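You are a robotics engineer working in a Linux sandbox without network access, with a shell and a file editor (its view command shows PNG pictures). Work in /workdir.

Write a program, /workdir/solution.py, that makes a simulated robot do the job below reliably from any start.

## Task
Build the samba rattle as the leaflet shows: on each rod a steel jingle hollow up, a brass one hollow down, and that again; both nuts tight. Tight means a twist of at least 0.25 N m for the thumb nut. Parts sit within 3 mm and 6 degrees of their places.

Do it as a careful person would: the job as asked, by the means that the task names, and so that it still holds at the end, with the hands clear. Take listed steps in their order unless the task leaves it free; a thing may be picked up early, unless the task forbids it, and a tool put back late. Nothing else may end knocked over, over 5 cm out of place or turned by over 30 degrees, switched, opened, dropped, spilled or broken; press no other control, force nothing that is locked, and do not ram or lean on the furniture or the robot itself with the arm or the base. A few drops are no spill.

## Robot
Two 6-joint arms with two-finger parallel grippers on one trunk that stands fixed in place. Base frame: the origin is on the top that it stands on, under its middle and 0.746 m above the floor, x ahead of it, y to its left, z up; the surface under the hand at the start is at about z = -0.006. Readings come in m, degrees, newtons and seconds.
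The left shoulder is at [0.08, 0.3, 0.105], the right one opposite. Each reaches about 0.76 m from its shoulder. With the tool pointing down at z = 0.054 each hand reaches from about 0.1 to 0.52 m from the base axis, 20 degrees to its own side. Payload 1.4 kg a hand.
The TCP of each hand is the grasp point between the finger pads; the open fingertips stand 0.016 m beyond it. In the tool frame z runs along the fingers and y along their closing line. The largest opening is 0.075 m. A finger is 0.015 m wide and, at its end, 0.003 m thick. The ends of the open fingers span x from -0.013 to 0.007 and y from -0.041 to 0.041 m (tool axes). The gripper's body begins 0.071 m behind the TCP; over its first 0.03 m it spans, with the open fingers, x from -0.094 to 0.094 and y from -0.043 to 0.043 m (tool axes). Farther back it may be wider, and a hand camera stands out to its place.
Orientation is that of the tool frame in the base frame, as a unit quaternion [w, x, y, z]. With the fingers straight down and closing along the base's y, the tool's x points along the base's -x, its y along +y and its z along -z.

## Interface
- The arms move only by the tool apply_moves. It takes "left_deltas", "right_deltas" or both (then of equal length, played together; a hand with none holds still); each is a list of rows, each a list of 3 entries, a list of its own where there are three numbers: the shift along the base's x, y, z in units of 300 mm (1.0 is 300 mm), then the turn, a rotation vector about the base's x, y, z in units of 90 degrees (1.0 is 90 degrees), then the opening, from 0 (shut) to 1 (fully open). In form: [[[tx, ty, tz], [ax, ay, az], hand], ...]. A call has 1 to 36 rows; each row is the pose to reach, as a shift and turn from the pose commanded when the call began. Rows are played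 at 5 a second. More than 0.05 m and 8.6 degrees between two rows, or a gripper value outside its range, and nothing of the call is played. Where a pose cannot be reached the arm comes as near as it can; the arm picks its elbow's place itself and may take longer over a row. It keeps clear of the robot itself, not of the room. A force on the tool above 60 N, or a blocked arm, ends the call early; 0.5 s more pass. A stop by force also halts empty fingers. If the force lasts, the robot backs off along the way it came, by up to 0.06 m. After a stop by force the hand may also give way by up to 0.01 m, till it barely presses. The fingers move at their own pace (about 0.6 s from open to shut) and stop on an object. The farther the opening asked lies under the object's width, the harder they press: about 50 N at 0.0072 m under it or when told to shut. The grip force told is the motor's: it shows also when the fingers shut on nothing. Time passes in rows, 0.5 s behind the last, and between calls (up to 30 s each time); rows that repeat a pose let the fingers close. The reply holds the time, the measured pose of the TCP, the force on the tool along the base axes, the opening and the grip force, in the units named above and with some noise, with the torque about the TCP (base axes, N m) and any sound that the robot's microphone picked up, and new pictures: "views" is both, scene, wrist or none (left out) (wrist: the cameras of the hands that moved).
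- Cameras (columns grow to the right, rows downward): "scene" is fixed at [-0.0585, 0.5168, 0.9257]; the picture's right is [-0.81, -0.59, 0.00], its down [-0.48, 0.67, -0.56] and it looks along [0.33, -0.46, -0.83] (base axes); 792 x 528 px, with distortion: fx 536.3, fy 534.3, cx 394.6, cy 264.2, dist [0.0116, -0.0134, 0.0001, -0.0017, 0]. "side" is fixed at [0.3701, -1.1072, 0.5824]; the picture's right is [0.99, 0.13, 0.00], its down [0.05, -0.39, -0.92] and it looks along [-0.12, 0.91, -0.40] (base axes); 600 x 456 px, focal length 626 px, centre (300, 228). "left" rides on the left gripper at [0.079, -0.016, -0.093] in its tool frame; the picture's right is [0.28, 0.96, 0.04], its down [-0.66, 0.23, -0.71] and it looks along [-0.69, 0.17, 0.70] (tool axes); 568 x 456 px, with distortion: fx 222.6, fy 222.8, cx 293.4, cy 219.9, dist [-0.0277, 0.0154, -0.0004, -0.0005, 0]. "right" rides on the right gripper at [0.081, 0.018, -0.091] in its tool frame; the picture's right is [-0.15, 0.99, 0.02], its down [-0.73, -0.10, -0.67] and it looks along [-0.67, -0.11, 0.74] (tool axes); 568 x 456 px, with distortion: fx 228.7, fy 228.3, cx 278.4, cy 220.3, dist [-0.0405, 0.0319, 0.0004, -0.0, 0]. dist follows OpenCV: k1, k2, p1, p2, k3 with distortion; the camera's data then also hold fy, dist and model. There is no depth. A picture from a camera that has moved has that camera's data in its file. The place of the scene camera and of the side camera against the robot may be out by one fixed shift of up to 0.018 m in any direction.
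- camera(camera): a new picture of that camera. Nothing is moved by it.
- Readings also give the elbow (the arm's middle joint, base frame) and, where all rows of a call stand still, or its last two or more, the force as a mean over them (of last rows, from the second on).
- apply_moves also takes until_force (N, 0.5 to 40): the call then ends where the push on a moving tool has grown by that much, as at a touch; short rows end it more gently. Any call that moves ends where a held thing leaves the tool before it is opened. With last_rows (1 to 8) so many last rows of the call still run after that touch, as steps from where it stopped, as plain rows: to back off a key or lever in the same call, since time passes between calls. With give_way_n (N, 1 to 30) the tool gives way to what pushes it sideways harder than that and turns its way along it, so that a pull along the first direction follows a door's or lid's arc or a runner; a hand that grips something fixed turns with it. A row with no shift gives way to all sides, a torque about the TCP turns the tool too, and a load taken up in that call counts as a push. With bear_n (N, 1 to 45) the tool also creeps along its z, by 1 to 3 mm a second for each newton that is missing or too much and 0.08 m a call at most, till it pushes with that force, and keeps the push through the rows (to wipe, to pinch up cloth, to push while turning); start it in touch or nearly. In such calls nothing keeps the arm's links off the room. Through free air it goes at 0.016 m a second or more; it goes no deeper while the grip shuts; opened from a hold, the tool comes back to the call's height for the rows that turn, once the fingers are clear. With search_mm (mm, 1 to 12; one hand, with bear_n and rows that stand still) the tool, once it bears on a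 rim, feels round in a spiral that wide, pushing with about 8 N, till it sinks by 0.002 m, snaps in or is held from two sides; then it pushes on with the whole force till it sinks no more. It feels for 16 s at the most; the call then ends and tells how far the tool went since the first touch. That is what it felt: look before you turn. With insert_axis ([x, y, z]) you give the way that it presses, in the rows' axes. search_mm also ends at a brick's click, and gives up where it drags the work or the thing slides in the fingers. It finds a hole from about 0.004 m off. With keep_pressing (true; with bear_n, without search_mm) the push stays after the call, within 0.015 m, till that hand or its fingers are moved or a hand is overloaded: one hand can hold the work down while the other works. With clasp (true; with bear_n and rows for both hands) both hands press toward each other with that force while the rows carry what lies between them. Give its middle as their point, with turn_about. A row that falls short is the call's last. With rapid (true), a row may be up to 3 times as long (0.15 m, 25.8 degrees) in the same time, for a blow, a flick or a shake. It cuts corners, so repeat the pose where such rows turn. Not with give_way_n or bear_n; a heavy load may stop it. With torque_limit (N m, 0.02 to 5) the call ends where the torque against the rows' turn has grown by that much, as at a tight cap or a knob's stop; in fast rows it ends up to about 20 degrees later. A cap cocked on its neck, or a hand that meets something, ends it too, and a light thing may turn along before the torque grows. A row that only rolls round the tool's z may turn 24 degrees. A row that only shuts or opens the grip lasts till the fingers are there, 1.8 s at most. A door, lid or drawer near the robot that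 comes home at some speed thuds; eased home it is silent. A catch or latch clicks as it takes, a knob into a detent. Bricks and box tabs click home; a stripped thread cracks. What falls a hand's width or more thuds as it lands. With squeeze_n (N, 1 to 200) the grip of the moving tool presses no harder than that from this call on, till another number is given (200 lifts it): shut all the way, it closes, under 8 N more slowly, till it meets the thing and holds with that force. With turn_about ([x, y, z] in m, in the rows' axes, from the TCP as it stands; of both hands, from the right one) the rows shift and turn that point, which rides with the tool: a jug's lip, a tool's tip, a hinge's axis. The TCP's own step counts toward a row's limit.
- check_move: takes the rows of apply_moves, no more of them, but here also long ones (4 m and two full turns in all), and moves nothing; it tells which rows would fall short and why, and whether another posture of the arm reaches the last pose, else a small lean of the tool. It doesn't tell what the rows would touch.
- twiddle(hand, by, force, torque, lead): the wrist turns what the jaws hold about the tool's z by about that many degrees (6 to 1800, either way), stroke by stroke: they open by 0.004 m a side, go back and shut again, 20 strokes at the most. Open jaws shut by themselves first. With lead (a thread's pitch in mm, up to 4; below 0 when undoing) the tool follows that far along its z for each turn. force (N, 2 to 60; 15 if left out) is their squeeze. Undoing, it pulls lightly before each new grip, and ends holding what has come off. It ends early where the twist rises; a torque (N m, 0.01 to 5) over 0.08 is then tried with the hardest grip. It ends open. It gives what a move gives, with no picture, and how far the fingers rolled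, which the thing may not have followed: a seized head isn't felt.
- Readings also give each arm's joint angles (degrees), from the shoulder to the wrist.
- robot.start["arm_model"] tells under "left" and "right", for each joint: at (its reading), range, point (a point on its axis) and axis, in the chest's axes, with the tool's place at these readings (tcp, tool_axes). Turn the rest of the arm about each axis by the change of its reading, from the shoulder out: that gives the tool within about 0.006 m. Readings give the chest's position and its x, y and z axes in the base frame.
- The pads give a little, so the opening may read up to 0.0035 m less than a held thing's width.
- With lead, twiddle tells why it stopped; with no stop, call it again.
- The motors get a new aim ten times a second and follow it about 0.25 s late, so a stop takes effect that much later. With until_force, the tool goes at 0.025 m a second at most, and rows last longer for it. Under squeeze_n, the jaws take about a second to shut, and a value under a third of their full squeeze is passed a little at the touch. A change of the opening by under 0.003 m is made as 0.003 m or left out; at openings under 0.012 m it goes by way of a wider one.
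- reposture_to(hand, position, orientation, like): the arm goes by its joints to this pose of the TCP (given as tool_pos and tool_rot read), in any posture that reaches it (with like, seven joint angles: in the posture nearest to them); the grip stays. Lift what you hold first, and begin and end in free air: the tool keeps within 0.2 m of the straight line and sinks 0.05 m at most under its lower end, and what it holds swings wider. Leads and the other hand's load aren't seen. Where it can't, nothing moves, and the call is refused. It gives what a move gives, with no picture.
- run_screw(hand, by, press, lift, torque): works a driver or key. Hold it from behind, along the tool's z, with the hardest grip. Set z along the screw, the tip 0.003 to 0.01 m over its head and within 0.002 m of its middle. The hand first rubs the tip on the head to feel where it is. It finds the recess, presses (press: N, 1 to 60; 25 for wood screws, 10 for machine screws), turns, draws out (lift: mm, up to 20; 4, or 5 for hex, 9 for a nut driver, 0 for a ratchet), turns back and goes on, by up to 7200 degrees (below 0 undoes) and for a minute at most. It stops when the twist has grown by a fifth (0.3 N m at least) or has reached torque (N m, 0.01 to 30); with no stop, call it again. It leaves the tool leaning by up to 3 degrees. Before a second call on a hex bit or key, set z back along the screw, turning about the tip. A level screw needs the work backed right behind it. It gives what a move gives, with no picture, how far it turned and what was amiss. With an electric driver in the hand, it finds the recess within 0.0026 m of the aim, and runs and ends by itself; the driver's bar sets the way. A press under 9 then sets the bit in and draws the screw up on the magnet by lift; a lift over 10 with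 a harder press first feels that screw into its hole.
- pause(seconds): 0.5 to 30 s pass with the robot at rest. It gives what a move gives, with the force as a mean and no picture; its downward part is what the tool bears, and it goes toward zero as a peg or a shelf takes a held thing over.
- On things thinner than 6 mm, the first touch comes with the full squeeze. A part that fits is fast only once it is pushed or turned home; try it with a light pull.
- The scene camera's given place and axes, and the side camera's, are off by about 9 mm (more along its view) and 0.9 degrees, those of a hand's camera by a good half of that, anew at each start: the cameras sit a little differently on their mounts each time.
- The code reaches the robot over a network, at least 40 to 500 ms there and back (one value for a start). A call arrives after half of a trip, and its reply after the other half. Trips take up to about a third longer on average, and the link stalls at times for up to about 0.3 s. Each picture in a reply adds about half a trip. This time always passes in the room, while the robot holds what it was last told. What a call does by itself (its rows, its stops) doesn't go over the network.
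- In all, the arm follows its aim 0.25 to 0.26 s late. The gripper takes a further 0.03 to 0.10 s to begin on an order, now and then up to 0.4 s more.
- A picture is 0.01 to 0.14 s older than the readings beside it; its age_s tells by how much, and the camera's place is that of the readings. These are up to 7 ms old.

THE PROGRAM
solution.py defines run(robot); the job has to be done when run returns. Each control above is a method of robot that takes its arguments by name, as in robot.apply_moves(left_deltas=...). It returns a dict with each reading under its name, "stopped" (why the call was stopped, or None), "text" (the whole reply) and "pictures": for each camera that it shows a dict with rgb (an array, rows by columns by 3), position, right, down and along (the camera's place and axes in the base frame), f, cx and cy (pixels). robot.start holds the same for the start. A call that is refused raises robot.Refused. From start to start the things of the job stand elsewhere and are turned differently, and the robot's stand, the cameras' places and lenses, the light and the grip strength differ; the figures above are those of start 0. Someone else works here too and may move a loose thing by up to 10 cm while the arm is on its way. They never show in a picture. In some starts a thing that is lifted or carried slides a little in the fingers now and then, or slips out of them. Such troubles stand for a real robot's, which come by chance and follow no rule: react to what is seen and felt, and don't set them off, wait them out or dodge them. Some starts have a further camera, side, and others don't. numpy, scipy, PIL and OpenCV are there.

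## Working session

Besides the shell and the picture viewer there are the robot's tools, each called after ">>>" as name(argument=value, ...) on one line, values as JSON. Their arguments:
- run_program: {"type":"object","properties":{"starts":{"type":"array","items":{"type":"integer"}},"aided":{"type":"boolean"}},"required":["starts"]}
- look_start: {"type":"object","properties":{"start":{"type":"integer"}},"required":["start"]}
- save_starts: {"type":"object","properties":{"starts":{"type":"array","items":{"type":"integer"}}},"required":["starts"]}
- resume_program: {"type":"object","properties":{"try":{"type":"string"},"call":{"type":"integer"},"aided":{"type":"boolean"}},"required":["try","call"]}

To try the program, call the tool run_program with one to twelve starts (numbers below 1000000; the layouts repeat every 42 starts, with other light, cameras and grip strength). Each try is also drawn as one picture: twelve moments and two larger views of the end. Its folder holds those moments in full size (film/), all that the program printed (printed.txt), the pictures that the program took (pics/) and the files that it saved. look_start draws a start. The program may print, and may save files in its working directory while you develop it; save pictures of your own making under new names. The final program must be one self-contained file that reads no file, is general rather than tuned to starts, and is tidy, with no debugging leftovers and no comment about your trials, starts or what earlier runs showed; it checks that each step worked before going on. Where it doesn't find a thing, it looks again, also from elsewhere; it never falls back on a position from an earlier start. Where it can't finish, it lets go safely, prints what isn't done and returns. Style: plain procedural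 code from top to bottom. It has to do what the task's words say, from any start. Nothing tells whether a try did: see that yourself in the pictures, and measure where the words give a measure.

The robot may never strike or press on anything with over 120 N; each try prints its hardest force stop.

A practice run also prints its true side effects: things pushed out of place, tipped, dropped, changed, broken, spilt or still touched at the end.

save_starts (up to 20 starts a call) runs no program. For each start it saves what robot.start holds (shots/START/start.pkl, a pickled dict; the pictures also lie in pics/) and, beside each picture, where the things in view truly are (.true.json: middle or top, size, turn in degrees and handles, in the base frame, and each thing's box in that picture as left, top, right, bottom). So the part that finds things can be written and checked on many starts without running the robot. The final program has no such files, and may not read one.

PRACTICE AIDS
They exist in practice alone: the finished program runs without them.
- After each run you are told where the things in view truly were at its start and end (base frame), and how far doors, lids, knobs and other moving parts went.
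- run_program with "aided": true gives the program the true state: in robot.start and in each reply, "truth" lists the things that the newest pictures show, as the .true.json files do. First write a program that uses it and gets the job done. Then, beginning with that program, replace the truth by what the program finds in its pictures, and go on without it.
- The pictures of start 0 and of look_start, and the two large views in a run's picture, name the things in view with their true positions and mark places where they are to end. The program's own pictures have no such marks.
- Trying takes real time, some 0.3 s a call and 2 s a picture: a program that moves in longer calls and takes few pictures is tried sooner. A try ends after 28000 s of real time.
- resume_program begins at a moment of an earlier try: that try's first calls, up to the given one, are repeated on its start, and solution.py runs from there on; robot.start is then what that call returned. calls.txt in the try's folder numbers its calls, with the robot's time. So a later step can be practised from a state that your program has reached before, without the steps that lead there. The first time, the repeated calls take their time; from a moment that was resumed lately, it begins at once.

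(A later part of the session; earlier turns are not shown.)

View /tmp/a.png

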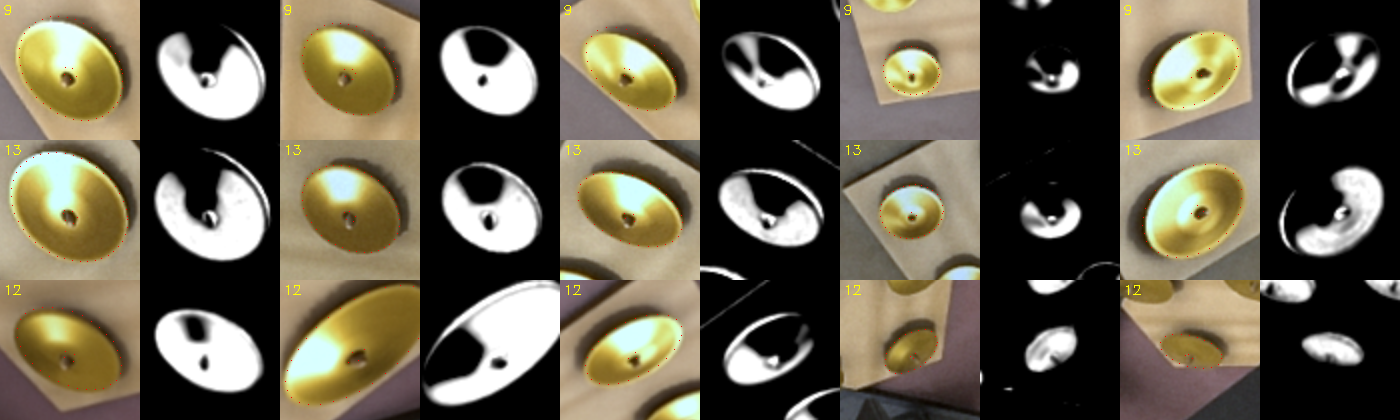

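```bash
cd /workdir && wc -l src/*.py && cat build.sh && cat src/10_base.py src/20_arm.py src/30_move.py
```

```text
   98 src/10_base.py
  102 src/20_arm.py
  109 src/30_move.py
  144 src/40_camera.py
  152 src/42_parts.py
   54 src/45_rough.py
   73 src/47_fine.py
   37 src/48_table.py
  156 src/50_find.py
  249 src/60_plan.py
  283 src/70_work.py
  140 src/80_nuts.py
   30 src/90_run.py
 1627 total
#!/bin/bash
# ./build.sh final | ./build.sh [dev main files]
cd /workdir
if [ "$1" = final ]; then cat src/*.py | grep -v '# dev$' > solution.py; else cat src/*.py "$@" dev/harness.py > solution.py; fi
python3 -c "import ast;ast.parse(open('/workdir/solution.py').read())"
"""Build the samba rattle: twelve jingles, two sleeves, the top rail and two thumb nuts.

Lengths are in metres and angles in radians. Poses are 4 x 4 matrices in the base frame,
shifted so that the table top is at z = 0.
"""
from collections import Counter
from itertools import combinations, product
from types import SimpleNamespace

import cv2
import numpy as np
from scipy.optimize import least_squares, linear_sum_assignment
from scipy.spatial.transform import Rotation

MM = 0.001
DEG = np.pi / 180
UP = np.array([0.0, 0.0, 1.0])


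# ---------------------------------------------------------------- poses

def norm(vectors):
    return np.linalg.norm(vectors, axis=-1)


def unit(vectors):
    return vectors / np.maximum(norm(vectors), 1e-12)[..., None]


def rot(vector):
    return cv2.Rodrigues(np.array(vector, float))[0]


def pose(place=(0, 0, 0), axes=np.eye(3)):
    matrix = np.eye(4)
    matrix[:3, :3], matrix[:3, 3] = axes, place
    return matrix


def tilted(place, bearing, angle):
    """The pose at a place whose z axis leans by this angle toward the bearing."""
    return pose(place, rot(UP * bearing) @ rot([0, angle, 0]))


def inverse(frame):
    return pose(-frame[:3, 3] @ frame[:3, :3], frame[:3, :3].T)


def carry(frame, points):
    return np.asarray(points, float) @ frame[:3, :3].T + frame[:3, 3]


def turn_about(point, vector):
    turn = rot(vector)
    return pose(point - turn @ point, turn)


def nudged(frame, step):
    """The pose shifted by step[:3] and turned about its own origin by step[3:]."""
    return pose(frame[:3, 3] + step[:3], rot(step[3:]) @ frame[:3, :3])


def step_between(first, second):
    turn = Rotation.from_matrix(second[:3, :3] @ first[:3, :3].T).as_rotvec()
    return np.concatenate([second[:3, 3] - first[:3, 3], turn])


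def raised(frame, height):
    return pose(UP * height) @ frame


def at_height(frame, height):
    return raised(frame, height - frame[2, 3])


def apart(first, second):
    """The level distance between two poses."""
    return norm(first[:2, 3] - second[:2, 3])


def heading(vector):
    return np.arctan2(vector[1], vector[0])


def wrapped(angle):
    return (angle + np.pi) % (2 * np.pi) - np.pi


def bearing_of(tool):
    """The level direction in which a hand and its camera face."""
    return heading(np.cross(tool[:3, 1], UP))


def lean(frame):
    """The angle between a pose's z axis and the vertical."""
    return np.arccos(np.clip(frame[2, 2], -1, 1))


# ---------------------------------------------------------------- the arm's model

JOINTS = [0, 1, 3, 4, 5, 6]
FULL_OPENING = 75 * MM
FOLDED = np.array([-20, -16, 104, 85, 90, 0]) * DEG            # out of the other arm's way
HAND_CENTRE = np.array([-40, 0, -116]) * MM                    # of mass, in the tool frame
SAG = np.array([0, 1.2, 0, 1.6, 2.0, 0]) * DEG                 # per metre of the hand's lever
SLACK = np.array([0, 0.05, 0, 0.18, 0.14, 0.14]) * DEG         # gear play that gravity takes up
BACKLASH = np.array([0.16, 0.03, 0, 0.02, 0.06, 0.05]) * DEG   # gear play that motion takes up
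FRICTION = np.array([0.25, 0.58, 0.58, 0.43, 0.47, 0.38]) * DEG  # a joint trails its aim by this
STIFFNESS = np.array([80, 80, 80, 12, 10, 8])                  # N m per radian

# An arm's errors: six joint offsets, then shift and turn of its base, then of its tool.
ERROR_MEAN = np.r_[0, 0.5 * DEG, 0.5 * DEG, np.zeros(7), -1 * DEG, 0, -0.7 * MM, 0, -1.2 * MM, 0, -0.24 * DEG, 0]
ERROR_SPREAD = np.r_[np.array([0.6, 0.6, 0.6, 4, 3, 3]) * DEG, np.full(3, 40 * MM),
                     np.array([0.3, 0.6, 0.01]) * DEG, np.full(3, 0.4 * MM), np.full(3, 0.2 * DEG)]


def read_pose(reply, side):
    w, x, y, z = reply[side + "_tool_rot"]
    return pose(reply[side + "_tool_pos"], Rotation.from_quat([x, y, z, w]).as_matrix())


def make_arm(robot, side):
    model = robot.start["arm_model"][side]
    chest = pose(robot.start["chest position"], np.array(robot.start["chest axes"]).T)
    tool_axes = Rotation.from_matrix(np.array(model["tool_axes"]).T).as_matrix()
    arm = SimpleNamespace(
        robot=robot, side=side, mirror=1 if side == "left" else -1,
        zero=np.radians(model["at"])[JOINTS], limits=np.radians(model["range"])[JOINTS],
        points=carry(chest, model["point"])[JOINTS],
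        axes=unit(np.array(model["axis"])[JOINTS] @ chest[:3, :3].T),
        tool=chest @ pose(model["tcp"], tool_axes),
        errors=ERROR_MEAN.copy(), play=np.zeros(6), drag=np.zeros(6), grip=FULL_OPENING,
        balance=np.float32(1), load=np.zeros((0, 4)), rest=FOLDED)
    arm.joints = arm.zero
    take_readings(arm, robot.start)
    arm.aim = arm.joints
    picture = robot.start["pictures"][side]
    camera_axes = Rotation.from_matrix(np.array([picture["right"], picture["down"], picture["along"]]).T)
    arm.mount = inverse(read_pose(robot.start, side)) @ pose(picture["position"], camera_axes.as_matrix())
    return arm


def chain(arm, joints):
    """The tool's pose and the joints' axes and places for a flawless arm."""
    link, axes, points = np.eye(4), [], []
    for axis, point, angle in zip(arm.axes, arm.points, joints - arm.zero):
        axes.append(link[:3, :3] @ axis)
        points.append(carry(link, point))
        link = link @ turn_about(point, axis * angle)
    return link @ arm.tool, np.array(axes), np.array(points)


def jacobian(arm, joints, point=(0, 0, 0)):
    """How a point of the tool shifts and how the tool turns with each joint."""
    tool, axes, points = chain(arm, joints)
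    return np.vstack([np.cross(axes, carry(tool, point) - points).T, axes.T])


def true_pose(arm, joints, errors=None):
    """Where the tool really is at these joint readings."""
    errors = arm.errors if errors is None else errors
    tool, axes, points = chain(arm, joints)
    reach = carry(tool, HAND_CENTRE) - points
    lever = reach[:, 0] * axes[:, 1] - reach[:, 1] * axes[:, 0]
    bent = joints + errors[:6] + SAG * lever + SLACK * np.tanh(lever / 0.01)
    return nudged(np.eye(4), errors[6:12]) @ chain(arm, bent)[0] @ nudged(np.eye(4), errors[12:])


def tool_now(arm):
    return true_pose(arm, arm.joints + arm.play)


def joints_for(arm, goal, seed=None, margin=0.7 * DEG):
    """The joint readings that put the tool at the goal, or None if it is out of reach."""
    if seed is None:
        bearing = heading(carry(goal, HAND_CENTRE) - arm.points[0])
        roll = heading(rot(-UP * bearing) @ np.cross(goal[:3, 1], UP))
        seed = np.array([-arm.mirror * bearing, 0.3, 1.5, 1.1, np.pi / 2, arm.mirror * roll])
    joints = seed
    for _ in range(20):
        miss = step_between(true_pose(arm, joints), goal)
        if norm(miss) < 2e-5:
            inside = (joints > arm.limits[:, 0] + margin) & (joints < arm.limits[:, 1] - margin)
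            return joints if inside.all() else None
        change = np.linalg.lstsq(jacobian(arm, joints), miss, rcond=1e-3)[0]
        joints = joints + change * min(1, 0.5 / np.abs(change).max())
    return None


def take_readings(arm, reply):
    """Merge the joint angles and the tool pose of a reply, which are rounded differently."""
    joints = np.radians(reply[arm.side + "_joint angles"])[JOINTS]
    weight = np.repeat([1 / (0.1 * MM), 1 / (0.06 * DEG)], 3)
    slope = jacobian(arm, joints) * weight[:, None]
    miss = step_between(chain(arm, joints)[0], read_pose(reply, arm.side)) * weight
    joints = joints + np.linalg.solve(slope.T @ slope + np.eye(6) / (0.04 * DEG) ** 2, slope.T @ miss)
    arm.play = np.clip(arm.play - (joints - arm.joints), -BACKLASH, BACKLASH)
    arm.joints = joints
    arm.opening = reply[arm.side + "_opening"]
    arm.reply = reply


# ---------------------------------------------------------------- moving

def rows_for(arm, path):
    start = chain(arm, arm.aim)[0]
    steps = [step_between(start, chain(arm, joints)[0]) for joints in path]
    return [[(step[:3] / 0.3).tolist(), (step[3:] / (np.pi / 2)).tolist(), float(arm.grip / FULL_OPENING)]
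            for step in steps]


def filled_in(arm, waypoints, stride):
    """A joint path from the present aim through the waypoints, in steps that fit a row."""
    path = [arm.aim]
    for goal in waypoints:
        start = path[-1]
        speeds = np.array([jacobian(arm, joints) @ (goal - start) for joints in np.linspace(start, goal, 3)])
        count = int(max(norm(speeds[:, :3]).max() / stride, norm(speeds[:, 3:]).max() / (8 * DEG))) + 1
        path.extend(np.linspace(start, goal, count + 1)[1:])
    return path[1:]


def follow(arm, waypoints, stride=35 * MM, press=None, **options):
    """Send the arm's aim through these joint angles. False if it was stopped or fell short.

    In touch with something, the tool presses down with so many newtons. In free air, where the
    joints come to rest tells what else drags on them, and the next aims allow for that.
    """
    aims = [joints + arm.drag - (press or 0) * jacobian(arm, joints)[2] / STIFFNESS for joints in waypoints]
    low, high = arm.limits[:, 0] + 0.4 * DEG, arm.limits[:, 1] - 0.4 * DEG
    if np.abs(arm.aim - arm.aim.clip(low, high)).max() > 0.1 * DEG:
        aims.insert(0, arm.aim.clip(low + 2 * DEG, high - 2 * DEG))
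    path = filled_in(arm, np.clip(aims, low, high), stride)
    path = np.clip(path + path[-1:], low, high)
    for part in np.array_split(path, (len(path) + 19) // 20):
        reply = arm.robot.apply_moves(**{arm.side + "_deltas": rows_for(arm, part)}, **options)
        take_readings(arm, reply)
        take_readings(arm.other, reply)
        if reply["stopped"] or "out of reach" in reply["text"]:
            arm.aim, arm.other.aim = arm.joints, arm.other.joints
            return False
        arm.aim = part[-1]
    if press is None:
        lag = arm.aim - arm.joints
        arm.drag = np.clip(0.9 * arm.drag, lag - FRICTION, lag + FRICTION).clip(-0.9 * DEG, 0.9 * DEG)
    return True


def lead(change):
    """How far the aim must run ahead for the joints to make this change against their friction."""
    return FRICTION * np.clip(change / (0.15 * DEG), -1, 1)


def straight(arm, goal, stride=12 * MM, **options):
    """Move the tool along a straight line, as far as that is within reach."""
    start, path = tool_now(arm), [arm.joints]
    step = step_between(start, goal)
    count = int(max(norm(step[:3]) / (15 * MM), norm(step[3:]) / (7 * DEG))) + 1
    for share in np.linspace(0, 1, count + 1)[1:]:
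        joints = joints_for(arm, nudged(start, step * share), path[-1], margin=0)
        if joints is None:
            break
        path.append(joints)
    leads = [lead((b - a) * count) for a, b in zip(path, path[1:])] or [0]
    aims = [joints + ahead for joints, ahead in zip(path, leads[:1] + leads)]
    return follow(arm, aims, stride, **options) and len(path) > count


def nudge(arm, change, **options):
    """Change some joints a little, while friction keeps the others still."""
    return follow(arm, [arm.joints + change + FRICTION * np.sign(change)], 4 * MM, **options)


def sink(arm, point, distance):
    """Lower a point of the tool by the shoulder alone, which keeps it best on its line."""
    return nudge(arm, -distance / jacobian(arm, arm.joints, point)[2, 1] * np.eye(6)[1], press=0)


def bring(arm, point, target, tolerance):
    """Bring a point of the tool over a target, and about to its height."""
    axes = tool_now(arm)[:3, :3]
    for _ in range(8):
        miss = target - carry(tool_now(arm), point)
        if norm(miss[:2]) < tolerance and abs(miss[2]) < 1.5 * MM:
            return True
        if norm(miss[:2]) > 2.5 * MM or abs(miss[2]) > 10 * MM:
            straight(arm, pose(target - axes @ point, axes))
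        else:
            levers = jacobian(arm, arm.joints, point)[:3] * [0, 1, 0, 1, 1, 0]
            change = np.linalg.pinv(levers) @ miss
            needed = np.abs(change) * norm(levers.T) > [0, MM, 0, 0.6 * tolerance, 0.6 * tolerance, 0]
            before = arm.joints  # dev
            nudge(arm, change * needed)
            note("nudge", change * needed / DEG, (arm.joints - before) / DEG, arm.drag / DEG)  # dev
    return False


def set_grip(arm, opening):
    arm.grip = float(np.clip(opening, 0, FULL_OPENING))
    follow(arm, [arm.joints] * 3, press=0)


def holding(arm):
    return arm.opening > arm.grip + 2 * MM


def require(condition, trouble):
    if not condition:
        raise RuntimeError(trouble)
```

```bash
cd /workdir && cat src/60_plan.py
```

```text
# ---------------------------------------------------------------- room for the hands

CARRY_HEIGHT = 150 * MM

# The hand as balls: x, y, z and radius. A finger's y is measured outward from its pad.
FINGER_BALLS = MM * np.array([[5, 1.5, 13, 3], [-3, 1.5, 13, 3], [4, 2, 3, 4], [-12, 2, 3, 4], [3, 3, -9, 5],
                              [-20, 3, -9, 5], [1, 6, -22, 7], [-28, 6, -22, 7], [0, 10, -40, 10], [-20, 10, -40, 10],
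                              [-42, 10, -42, 10], [0, 16, -60, 11], [-48, 16, -58, 11]])
BODY_BALLS = MM * np.array([[x, y, -78, 14] for x in (-78, -42, -8) for y in (-42, -14, 14, 42)]
                           + [[-44, 0, -120, 36], [15, 0, -115, 12], [45, 0, -115, 12], [88, 0, -103, 26]])
WRIST_BALLS = MM * np.array([[-100, 0, -190, 36]])

# The robot's mast and foot plates as upright columns: x, y, top and radius.
ROBOT_COLUMNS = MM * np.array([[0, 0, 60, 48], [0, 0, 1000, 28]] + [
    [x, side * y, 20, 12] for x in (36, 60, 84) for y in range(212, 389, 22) for side in (1, -1)])


def hand_balls(arm, joints, opening):
    fingers = [(FINGER_BALLS + [0, opening / 2, 0, 0]) * [1, side, 1, 1] for side in (1, -1)]
    balls, tool = np.vstack(fingers + [BODY_BALLS, arm.load]), true_pose(arm, joints)
    wrist = tool @ inverse(chain(arm, joints)[0]) @ chain(arm, joints * [1, 1, 1, 1, 1, 0])[0]
    centres = np.vstack([carry(tool, balls[:, :3]), carry(wrist, WRIST_BALLS[:, :3])])
    return centres, np.r_[balls[:, 3], WRIST_BALLS[:, 3]]


def columns_of(kind, place):
    """A thing as upright columns."""
    if kind == "frame":
        local = [(x, 0, 18, 19) for x in range(-168, 169, 14)]
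        local += [(x, 0, 74, 2) for x in RODS] + [(x, 0, 89, 3) for x in POSTS]
    elif kind == "rail":
        local = [(x, 0, 5, 17) for x in range(-112, 113, 14)]
    elif kind == "sleeve":
        local = [(0, z, 8, 9) for z in (-15, 0, 15)]
    else:
        local = [{"nut": (0, 0, 10, 13), "peg": (0, 0, 0, 6)}.get(kind, (0, 0, 3, 22))]
    x, z, top, radius = MM * np.array(local).T
    return np.c_[carry(place, np.c_[x, 0 * x, z]) + top[:, None] * UP, radius]


def obstacles(shop, arm, without=None):
    """The columns that an arm has to keep off: the parts, the robot's stands and the other arm."""
    things = [("frame", shop.frame)] * (without is None or without.kind != "frame")
    things += [("peg", place) for place in shop.pegs]
    things += [(part.kind, part.place) for part in shop.loose if part is not without]
    things += [(part.kind, shop.frame @ part.place) for part in shop.built if part is not without]
    centres, radii = hand_balls(arm.other, arm.other.rest, 0)
    links = chain(arm.other, arm.other.rest)[2]
    links = np.vstack([links, np.linspace(links[1], links[2], 5), np.linspace(links[2], links[3], 5)])
    return np.vstack([columns_of(*thing) for thing in things] + [
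        ROBOT_COLUMNS, np.c_[centres, radii], np.c_[links + UP * 55 * MM, np.full(len(links), 55 * MM)]])


def lack(room, wanted):
    return max(0, 1 - room / wanted)


def strain(arm, joints):
    """How near the arm is to being stretched out, or the hand to its own arm; over 1 it is hard to steer."""
    centres, radii = hand_balls(arm, joints, FULL_OPENING)
    base, shoulder, elbow = chain(arm, joints)[2][:3]
    links = np.vstack([np.linspace(base * [1, 1, 0], shoulder, 6), np.linspace(shoulder, elbow, 12)])
    room = (norm(centres[:, None] - links).min(axis=1) - radii).min() - 45 * MM
    return lack(joints[2] - 26 * DEG, 20 * DEG) ** 2 + 2 * lack(room, 25 * MM) ** 2


def crowding(shop, columns, arm, joints, opening):
    """How badly the hand at these joint angles crowds things, walls and leaflet; over 1 it may touch."""
    centres, radii = hand_balls(arm, joints, opening)
    beside = norm(centres[:, None, :2] - columns[:, :2]) - columns[:, 3]
    over = centres[:, 2:] - columns[:, 2]
    gaps = np.hypot(beside.clip(0), over.clip(0)) + np.maximum(beside, over).clip(None, 0)
    things = (gaps.min(axis=1) - radii).min()
    ground = (centres[:, 2] - 1.5 * radii).min() + 5 * MM
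    boards = np.hypot(read_map(shop.bare, centres[None])[0].clip(0), (centres[:, 2] - 12 * MM).clip(0)) - radii
    walls = (read_map(shop.table, centres[None])[0] - radii + 0.1 * centres[:, 2]).min()
    return (2 * lack(things, 9 * MM) ** 2 + lack(ground, 2 * MM) + lack(boards[radii > 9 * MM].min(), 12 * MM) ** 2
            + lack(walls, 25 * MM))


def carry_height(tool):
    """A hand that is pitched far over hangs lower than its fingers."""
    return CARRY_HEIGHT + 1.4 * MM * max(0, 135 - lean(tool) / DEG)


def overhead(arm, tool, height):
    """Joint angles at a height over a tool pose, with the hand tipped or moved outward as far as that takes."""
    high = at_height(tool, max(height, tool[2, 3]))
    outward = unit((high[:3, 3] - arm.points[0]) * [1, 1, 0])
    for shift, pitch in product(np.arange(0, 130, 15) * MM, np.arange(0, 45, 4) * DEG):
        joints = joints_for(arm, nudged(high, np.r_[outward * shift, np.cross(outward, UP) * pitch]), margin=1.5 * DEG)
        if joints is not None and strain(arm, joints) < 0.8:
            return joints
    return None


def travel(shop, arm, goal):
    """Go to these joint angles well above the table, by the way that has the most room."""
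    columns, start = obstacles(shop, arm), arm.joints
    ways = [[goal], [np.r_[start[0], goal[1:]], goal], [np.r_[goal[0], start[1:]], goal],
            [np.r_[start[0], FOLDED[1:5], start[5]], np.r_[goal[0], FOLDED[1:5], goal[5]], goal]]
    costs = [0.1 * len(way) + max(crowding(shop, columns, arm, joints, arm.grip) + max(0.8, strain(arm, joints))
                                  + max(0, CARRY_HEIGHT - 10 * MM - true_pose(arm, joints)[2, 3]) / (10 * MM)
                                  for joints in filled_in(arm, way, 40 * MM)) for way in ways]
    way = ways[np.argmin(costs)]
    if min(costs) > 1.6: note("TRAVEL", np.array(costs))  # dev
    if follow(arm, way[:-1] + [goal + lead(goal - start)]):    # a larger lag up here means that the aim was lost
        arm.aim = arm.joints + arm.drag + np.clip(arm.aim - arm.joints - arm.drag, -FRICTION, FRICTION)


def rise(arm, straight_up=25 * MM):
    """Lift the hand out from among the things, to the height at which it travels."""
    top = carry_height(tool_now(arm))
    if tool_now(arm)[2, 3] < top - 10 * MM:
        straight(arm, raised(tool_now(arm), straight_up))
        path = [overhead(arm, tool_now(arm), height) for height in (90 * MM, 120 * MM, top)]
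        follow(arm, [joints + lead(joints - arm.joints) for joints in path if joints is not None] or [arm.joints])


def park(shop, arm):
    if np.abs(arm.rest - arm.joints).max() > 3 * DEG:
        rise(arm)
        travel(shop, arm, arm.rest)


def come_over(shop, arm, tool, height):
    """Bring the hand to this height over a tool pose."""
    path = [overhead(arm, tool, max(height, level)) for level in (carry_height(tool), 110 * MM, 0)]
    require(all(joints is not None for joints in path), "the hand cannot get there")
    park(shop, arm.other)
    rise(arm)
    travel(shop, arm, path[0])
    require(np.abs(arm.joints - path[0]).max() < 3 * DEG, "the hand did not get there")
    if height < CARRY_HEIGHT:
        follow(arm, [joints + lead(joints - arm.joints) for joints in path[1:]], 14 * MM)


# ---------------------------------------------------------------- planning

WIDTH = {"steel": 43.5 * MM, "brass": 43.5 * MM, "sleeve": 17.5 * MM, "rail": 32 * MM, "nut": 25 * MM, "frame": 36 * MM}
HELD_AT = {"steel": 7 * MM, "brass": 7 * MM, "sleeve": 6 * MM, "rail": 8 * MM, "nut": 10 * MM, "frame": 20 * MM}
MOUTH = {"steel": -5 * MM, "brass": 3.5 * MM, "sleeve": -22.5 * MM, "rail": -5 * MM, "nut": -10 * MM}  # of its hole
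PIN_TOP = {"steel": 72.8 * MM, "brass": 72.8 * MM, "sleeve": 87.5 * MM, "rail": 87.5 * MM, "nut": 87.5 * MM}
DEPTH = {"steel": 26 * MM, "brass": 26 * MM, "sleeve": 36 * MM, "rail": 25.5 * MM, "nut": 8 * MM}  # where it is let go
PITCHES = np.array(sorted(range(-66, 49, 6), key=abs)) * DEG
PAD = np.array([point for point in corners(range(-18, 8), [0], np.arange(0, 16, 0.5))
                if point[2] - 1.1 * point[0] < 20.5 * MM])


def hand_pose(point, within, bearing, pitch):
    """The tool with a point of its own at a point of the room, facing the bearing and reaching out by the pitch."""
    return tilted(point, bearing, np.pi - pitch) @ pose(-within)


def pitch_for(upward):
    """The pitch at which this direction of the tool points up."""
    return np.arctan2(-upward[0], -upward[2])


def floor_under(kind, place):
    """The height of the table or board beside a part."""
    return underside(kind, place) * (underside(kind, place) < 11 * MM)


def grip_point(kind, place, pitch):
    """Where a part is held between the pads: as deep as usual, or as deep as the surface under it allows."""
    down, room = np.array([np.sin(pitch), 0, np.cos(pitch)]), place[2, 3] - floor_under(kind, place)
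    lowest, usual = (PAD @ down).max(), UP * HELD_AT[kind]
    return usual if lowest - usual @ down < room else PAD[np.abs(lowest - PAD @ down - room) < 0.6 * MM].mean(axis=0)


def stances(arm, kind, place, slant):
    """The costs, bearings and pitches of a hand on a part. The slant is its pitch once the part is upright."""
    ahead, toward, angle = heading(place[:3, 3] - arm.points[0]), heading(place[:3, 2]), lean(place)
    if kind in ("rail", "frame"):
        ways = [(heading(place[:3, 0]) + half, slant) for half in (0, np.pi)]
    elif np.sin(angle) < 0.18:
        ways = [(ahead + turn * DEG, wrapped(slant - np.pi * (angle > 1))) for turn in range(-105, 106, 15)]
    else:
        ways = [(toward + half, wrapped(slant - angle * np.cos(half) + end))
                for half in (0, np.pi) for end in ((0, np.pi) if kind == "sleeve" else [0])]
    easy = (42 if place[2, 3] - floor_under(kind, place) > 3 * MM else 18) * DEG
    return sorted((0.25 * wrapped(bearing - ahead) ** 2 + (pitch / easy) ** 2, bearing, pitch)
                  for bearing, pitch in ways if -68 * DEG < pitch < 50 * DEG)


def stance_cost(shop, columns, arm, tool, opening, lift):
    """What speaks against a tool pose, and against rising straight up from it."""
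    cost = sum(other is arm and norm(step_between(tool, failed) / np.repeat([40 * MM, 25 * DEG], 3)) < 1
               for other, failed in shop.failed)
    for height in (lift, 0):
        joints = joints_for(arm, raised(tool, height), margin=3 * DEG)
        if joints is None:
            return np.inf
        cost += crowding(shop, columns, arm, joints, opening) + strain(arm, joints)
    return cost


def best_stance(shop, job, place, lift, limit, within=None):
    """The cost and the tool pose of the best way under a limit to hold a job's part at a place."""
    best, columns = (limit, None), obstacles(shop, job.arm, without=job.part)
    for cost, bearing, pitch in stances(job.arm, job.kind, place, job.slant):
        if cost < best[0] and norm(place[:3, 3] - job.arm.points[0]) < 0.72:
            tool = hand_pose(place[:3, 3], grip_point(job.kind, place, pitch) if within is None else within,
                             bearing, pitch)
            cost += stance_cost(shop, columns, job.arm, tool, WIDTH[job.kind] + 13 * MM, lift)
            best = min(best, (cost, tool), key=lambda stance: stance[0])
    return best


def plan_move(shop, part, target, lift, slants=PITCHES):
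    """The arm and the two tool poses with which to take a part and to leave it at the target, if one is given."""
    best = SimpleNamespace(cost=40, arm=None)
    for slant, arm in product(slants, shop.arms):
        job = SimpleNamespace(arm=arm, kind=part.kind, part=part, slant=slant, target=target, lift=lift)
        spare = best.cost - (0 if target is None else min(stances(arm, job.kind, target, slant) + [(np.inf,)])[0])
        job.cost, job.take = best_stance(shop, job, part.place, 40 * MM, spare)
        if job.take is not None:
            job.within = carry(inverse(job.take), part.place[:3, 3])
            job.dbg = round(slant / DEG), round(pitch_for(job.take[2]) / DEG), round(float(job.cost), 2)  # dev
            if target is not None:
                leaving, job.leave = best_stance(shop, job, target, lift, best.cost - job.cost + 0.01, job.within)
                job.cost += leaving
            best = min(best, job, key=lambda plan: plan.cost)
    return best


def plan_fitting(shop, part, x):
    """The move that puts a part on the pin at x."""
    kind = part.kind
    job = plan_move(shop, part, shop.frame @ pose([x * MM, 0, PIN_TOP[kind] - DEPTH[kind] - MOUTH[kind]]),
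                    DEPTH[kind] + 12 * MM)
    job.x = x
    return job


def in_turn(shop, kind):
    """The loose parts of a kind, the farthest from the frame first."""
    return sorted((part for part in shop.loose if part.kind == kind), key=lambda part: -apart(part.place, shop.frame))


def next_job(shop, kind, pins):
    """Share the loose parts of a kind out among the pins, and give the easiest of these moves, if any."""
    jobs = [[plan_fitting(shop, part, x) for x in pins] for part in in_turn(shop, kind)[:len(pins)]]
    costs = np.array([[job.cost for job in row] for row in jobs]).reshape(-1, len(pins))
    shared = [jobs[row][column] for row, column in zip(*linear_sum_assignment(costs))]
    return min((job for job in shared if job.arm), key=lambda job: job.cost, default=None)
```

```bash
cd /workdir && cat src/70_work.py
```

```text
# ---------------------------------------------------------------- close looks

def see_part(arm, part, most):
    """Look at a loose part again and correct its place by up to so many mm. Gives how well it was seen."""
    view, shape = look(arm), SHAPES[part.kind]
    guess = searched([view], shape, [part.place], level_shifts(most, 1))
    place, support = fitted([view], shape, guess, play_of(part.kind, guess))
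    note("part", step_between(part.place, place) * SHOW, round(support, 2))  # dev
    sketch(view, (part.kind, place))  # dev
    if support > 0.2:
        part.place = place
    return support


def see_held(job, view):
    """Find how the part sits in the fingers, and blank it out of the view."""
    inner = SimpleNamespace(**{**vars(view), "mask": hand_mask(view, holding=True)})
    shape, gripped = SHAPES[job.kind], view.tool @ job.first_grasp
    across = unit(np.cross(gripped[:3, 3] - view.camera[:3, 3], view.tool[:3, 1]))
    guesses = [gripped @ pose(axes=rot([0, tilt * DEG, 0])) for tilt in (0, -4, 4, -9, 9, -15, 15)]
    guess = searched([inner], shape, guesses, np.arange(-10, 10.1, 0.5)[:, None] * MM * across)
    slide = 1 * MM + 0.4 * norm(guess[:3, 3] - gripped[:3, 3])
    spread = np.array([slide, 0.25 * MM, slide, 0.5 * DEG, 3 * DEG, (15 if job.kind == "nut" else 0.5) * DEG])
    place, support = fitted([inner], shape, guess, spread)
    if support > 0.2:
        job.grasp = inverse(view.tool) @ place
    note("held", step_between(job.first_grasp, inverse(view.tool) @ place) * SHOW, round(lean(place) / DEG, 1), round(support, 2))  # dev
    sketch(view, (job.kind, view.tool @ job.grasp))  # dev
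    outline = pixels(view, carry(view.tool @ job.grasp, np.clip(BODIES[job.kind], -0.08, 0.13)))
    cv2.fillConvexPoly(view.mask, cv2.convexHull(outline.round().astype(np.int32)), 0)


def see_on_pin(views, frame, kind, x, seat):
    """The pose of a part that should be on the pin at x, at its seat or higher up, or None."""
    guess = frame @ pose([x * MM, 0, seat])
    near, heights = best_views(views, guess) or views, np.arange(-1, (PIN_TOP[kind] - MOUTH[kind] - seat) / MM)
    guess = searched(near, SHAPES[kind], [raised(guess, up * MM) for up in heights[1::3]], corners(*[(-1, 0, 1)] * 3))
    place, support = fitted(near, SHAPES[kind], guess, leeway(0.3, 1.5, 2, 15 if kind == "nut" else 0.5))
    note("on pin", step_between(frame @ pose([x * MM, 0, seat]), place) * SHOW, round(support, 2))  # dev
    sketch(views[-1], (kind, place))  # dev
    return place if support > 0.25 else None


def check_seat(shop, views):
    """Make sure that the newest part is down on its pin."""
    part, frame = shop.built[-1], seek_frame(shop, views)
    place = see_on_pin(views, frame, part.kind, part.place[0, 3] / MM, part.place[2, 3])
    require(place is not None, "it is not on the frame")
    require((inverse(frame @ part.place) @ place)[2, 3] < (8 if part.kind == "sleeve" else 4) * MM, "it is not down")


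def look_over(shop):
    """Pictures of the whole table. A hand that holds something only looks from where it is."""
    views = [look(arm) for arm in shop.arms if holding(arm)]
    for arm in shop.arms:
        if not holding(arm):
            rise(arm)
            park(shop, arm.other)
            arm.grip, arm.load = FULL_OPENING, np.zeros((0, 4))
            travel(shop, arm, SURVEY[0])
            views += sweep(arm)
    return views


# ---------------------------------------------------------------- taking and fitting parts

# Where a part is tried on its pin: in mm along the camera's view, and for the rail's far end also across it.
PECKS = MM * np.array([[0, 0], [0, 1.5], [-1.2, 0], [0, -1.5], [1.2, 0], [0, 0], [-1.2, 1.5], [1.2, -1.5], [-2.4, 0],
                       [2.4, 0], [0, 2.8], [-1.2, -1.5], [1.2, 1.5], [0, -2.8], [-3.6, 0], [3.6, 0]])
BLUR = 0.6 * MM    # a held part looks this much nearer than it is


def take(shop, job):
    """Pick the part up, and note its pose in the tool frame."""
    arm, part, kind = job.arm, job.part, job.kind
    point = UP * HELD_AT[kind]
    park(shop, arm.other)
    arm.grip = WIDTH[kind] + 30 * MM
    come_over(shop, arm, job.take, job.take[2, 3] + 50 * MM)
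    if see_part(arm, part, 12) < 0.35:
        shop.empty.append(part.place)
        raise RuntimeError("it is not where it was")
    arm.grip = WIDTH[kind] + 13 * MM
    job.take = pose(part.place[:3, 3] - carry(job.take, point)) @ job.take
    straight(arm, raised(job.take, 38 * MM))
    bring(arm, point, part.place[:3, 3] + UP * 38 * MM, 2 * MM)
    require(apart(tool_now(arm), job.take) < 4 * MM, "the hand did not get over it")
    straight(arm, job.take, 6 * MM)
    require(tool_now(arm)[2, 3] < job.take[2, 3] + 8 * MM, "the fingers met something")
    see_part(arm, part, 3)
    bring(arm, point, part.place[:3, 3], 1 * MM)
    set_grip(arm, WIDTH[kind] - 8 * MM)
    require(holding(arm), "the fingers closed on nothing")
    tool = tool_now(arm)
    job.grasp = job.first_grasp = inverse(tool) @ pose(part.place[:3, 3], rot(UP * bearing_of(tool)))
    job.grasp[1, 3] = 0
    note("gripped", round(arm.opening / MM, 1), arm.reply[arm.side + "_grip_force"], job.grasp[:3, 3] / MM)  # dev
    shop.loose = [other for other in shop.loose if other is not part]
    if kind == "rail":
        arm.load = np.c_[carry(job.grasp, corners((-110, -60, 60, 110), [0], [0])), np.full(4, 20 * MM)]
    rise(arm)


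def gauge(shop, job, along=4, across=3):
    """Measure the held part and the pin's tip. The rail hides the frame, except in a wide look."""
    require(holding(job.arm), "it slipped out of the fingers")
    view = look(job.arm)
    see_held(job, view)
    job.mouth = carry(job.grasp, [BLUR * (job.kind != "rail"), 0, MOUTH[job.kind]])
    if job.kind != "rail" or along > 4:
        job.frame = find_frame(shop, [view], [shop.frame], along, across)
    job.tip = carry(job.frame, [job.x * MM, 0, PIN_TOP[job.kind]])
    return view


def depth_on_pin(job):
    return job.tip[2] - carry(tool_now(job.arm), job.mouth)[2]


def tipping(job):
    """How far the part has turned in the fingers."""
    return lean(inverse(job.first_grasp) @ job.grasp)


def hovering(job, gap):
    """The tool pose that has the held part level, with its hole this far over the pin."""
    bearing = bearing_of(job.leave)
    if job.kind == "rail":
        bearing += wrapped(2 * (heading(job.frame[:3, 0]) - bearing)) / 2
    upright = (job.grasp if job.kind == "rail" or tipping(job) > 4 * DEG else job.first_grasp)[:3, 2]
    for extra in np.arange(0, 16, 2) * DEG:
        axes = hand_pose(job.tip, 0, bearing, np.arctan2(-upright[0], -upright[2]) + extra)[:3, :3]
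        tool = pose(job.tip + UP * gap - axes @ job.mouth, axes)
        if job.kind == "rail" or joints_for(job.arm, tool) is not None:
            break
    return tool


def line_up(shop, job, aside, turn):
    """Bring the hole close over the pin's tip, or this far aside of where the tip is seen."""
    arm = job.arm
    for _ in range(4):
        tool = gauge(shop, job).tool
        levers = jacobian(arm, arm.joints, job.mouth)
        target = job.tip + aside + levers[:3, 1] / levers[2, 1] * 4 * MM
        miss = target - carry(tool, job.mouth)
        skew = wrapped(2 * (heading(job.frame[:3, 0]) + turn - heading((tool @ job.grasp)[:3, 0]))) / 2
        skew *= job.kind == "rail"
        note("miss", miss / MM, round(skew / DEG, 2))  # dev
        if norm(miss[:2]) < 0.6 * MM and abs(miss[2]) < 2 * MM and abs(skew) < 0.25 * DEG:
            return
        if abs(skew) > 0.15 * DEG:
            nudge(arm, skew / levers[5, 5] * np.eye(6)[5])
        bring(arm, job.mouth, target, 0.4 * MM)


def sight_past_rail(shop, job):
    """Hold the rail aside for a look at the frame."""
    aside = rot(UP * bearing_of(job.leave)) @ [-95 * MM, -55 * MM * np.sign(job.arm.mount[1, 3]), 45 * MM]
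    straight(job.arm, raised(job.leave, 45 * MM))
    straight(job.arm, pose(aside) @ job.leave)
    gauge(shop, job, 100, 8)
    straight(job.arm, hovering(job, 20 * MM))


def thread_on(shop, job):
    """Get the pin's tip into the held part's hole, by light pecks."""
    arm, planned, error = job.arm, shop.frame, np.zeros(3)
    ahead = rot(UP * bearing_of(job.leave))
    park(shop, arm.other)
    come_over(shop, arm, job.leave, CARRY_HEIGHT)
    for count, (along, across) in enumerate(PECKS * [1, job.kind == "rail"]):
        if job.kind == "rail" and count % 5 == 0:
            sight_past_rail(shop, job)
        elif count == 0:
            gauge(shop, job, 100, 8)
        require(apart(shop.frame, planned) < 14 * MM, "the frame has moved")
        require(tipping(job) < 14 * DEG, "it has tipped in the fingers")
        if depth_on_pin(job) < -12 * MM or lean(tool_now(arm) @ job.grasp) > 6 * DEG:
            straight(arm, hovering(job, 11 * MM))
        line_up(shop, job, error + ahead @ [along, across / 2, 0], across / (212 * MM))
        sink(arm, job.mouth, 10 * MM - error[2] - depth_on_pin(job))
        ray = job.tip - gauge(shop, job).camera[:3, 3]
        note("sunk", (job.tip - carry(tool_now(arm), job.mouth)) @ ahead / MM, arm.reply[arm.side + "_ft_force"])  # dev
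        if depth_on_pin(job) > 5 * MM:
            return
        if job.kind != "rail":    # a touch at an unexpected height shows that the distance was misjudged
            error = -0.5 * np.clip(depth_on_pin(job), -2 * MM, 2 * MM) * unit(ray) / min(unit(ray)[2], -0.6)
        sink(arm, job.mouth, -5 * MM)
    raise RuntimeError("it did not go on")


def slide_down(job):
    """Lower the threaded part along its pin, with small hops where it catches."""
    arm = job.arm
    bottom = raised(tool_now(arm), depth_on_pin(job) - DEPTH[job.kind])
    for hop in range(12):
        aside = pose(rot(UP * 2.4 * hop) @ [0.4 * MM * np.sqrt(hop), 0, 0])
        if hop:
            straight(arm, aside @ at_height(bottom, tool_now(arm)[2, 3] + 3 * MM), press=0)
        straight(arm, aside @ bottom, 6 * MM, press=1)
        note("down", (job.tip - carry(tool_now(arm), job.mouth)) / MM, arm.reply[arm.side + "_ft_force"])  # dev
        if depth_on_pin(job) > DEPTH[job.kind] - 3.5 * MM or not holding(arm):
            return
    require(job.kind != "rail", "it catches on the posts")


def let_go(arm, kind):
    set_grip(arm, WIDTH[kind] + 13 * MM)
    arm.load = np.zeros((0, 4))
    rise(arm, 45 * MM)


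def put_back(shop, job):
    """Bring the held part down where it was taken."""
    arm, centre = job.arm, job.grasp[:3, 3]
    park(shop, arm.other)
    come_over(shop, arm, job.take, job.take[2, 3] + 40 * MM)
    straight(arm, raised(job.take, 20 * MM))
    for along in PECKS[:, 0]:
        bring(arm, centre, job.part.place[:3, 3] + rot(UP * bearing_of(job.take)) @ [along, 0, 15 * MM], 0.4 * MM)
        straight(arm, raised(tool_now(arm), -15 * MM), 4 * MM, press=0)
        note("back", (carry(tool_now(arm), centre) - job.part.place[:3, 3]) / MM)  # dev
        if carry(tool_now(arm), centre)[2] < job.part.place[2, 3] + 3 * MM:
            return


def succeeds(what, step, *arguments):
    """Do a step, and say what went wrong if it fails."""
    try:
        step(*arguments)
    except RuntimeError as trouble:
        print(f"{what}: {trouble}")
        note("TROUBLE", trouble)  # dev
        return False
    return True


def put_on(shop, job):
    thread_on(shop, job)
    slide_down(job)


def deliver(shop, job):
    """Bring a part down on its pin, from another side if need be, or else back to where it was."""
    take(shop, job)
    for attempt in range(3):
        if succeeds(job.kind, put_on, shop, job):
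            return
        require(holding(job.arm), "it has to be found again")
        rise(job.arm, 45 * MM)
        shop.failed.append((job.arm, job.leave))
        seek_frame(shop, look_over(shop))
        job.leave = plan_move(shop, job.part, job.x, [job.arm], [job.pitch]).leave
        if job.leave is None or tipping(job) > 10 * DEG:
            break
    put_back(shop, job)
    raise RuntimeError("it was put back")


def add_part(shop, kind, pins, seat):
    """Put a loose part of this kind on one of the pins, and tell on which."""
    for _ in range(5):
        job = next_job(shop, kind, pins)
        if job is None:
            views = look_over(shop)
        else:
            note("PLAN", kind, job.x, job.arm.side, job.dbg)  # dev
            delivered = succeeds(kind, deliver, shop, job)
            let_go(job.arm, kind)
            shop.built.append(SimpleNamespace(kind=kind, place=pose([job.x * MM, 0, seat])))
            if delivered and succeeds(kind, check_seat, shop, [look(job.arm)]):
                return job.x
            views = look_over(shop)
            if succeeds(kind, check_seat, shop, views):
                return job.x
            shop.built.pop()
            shop.failed.append((job.arm, job.take))
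        take_stock(shop, views)
        checkpoint(shop)  # dev
    raise RuntimeError(f"a {kind} could not be fitted")
```

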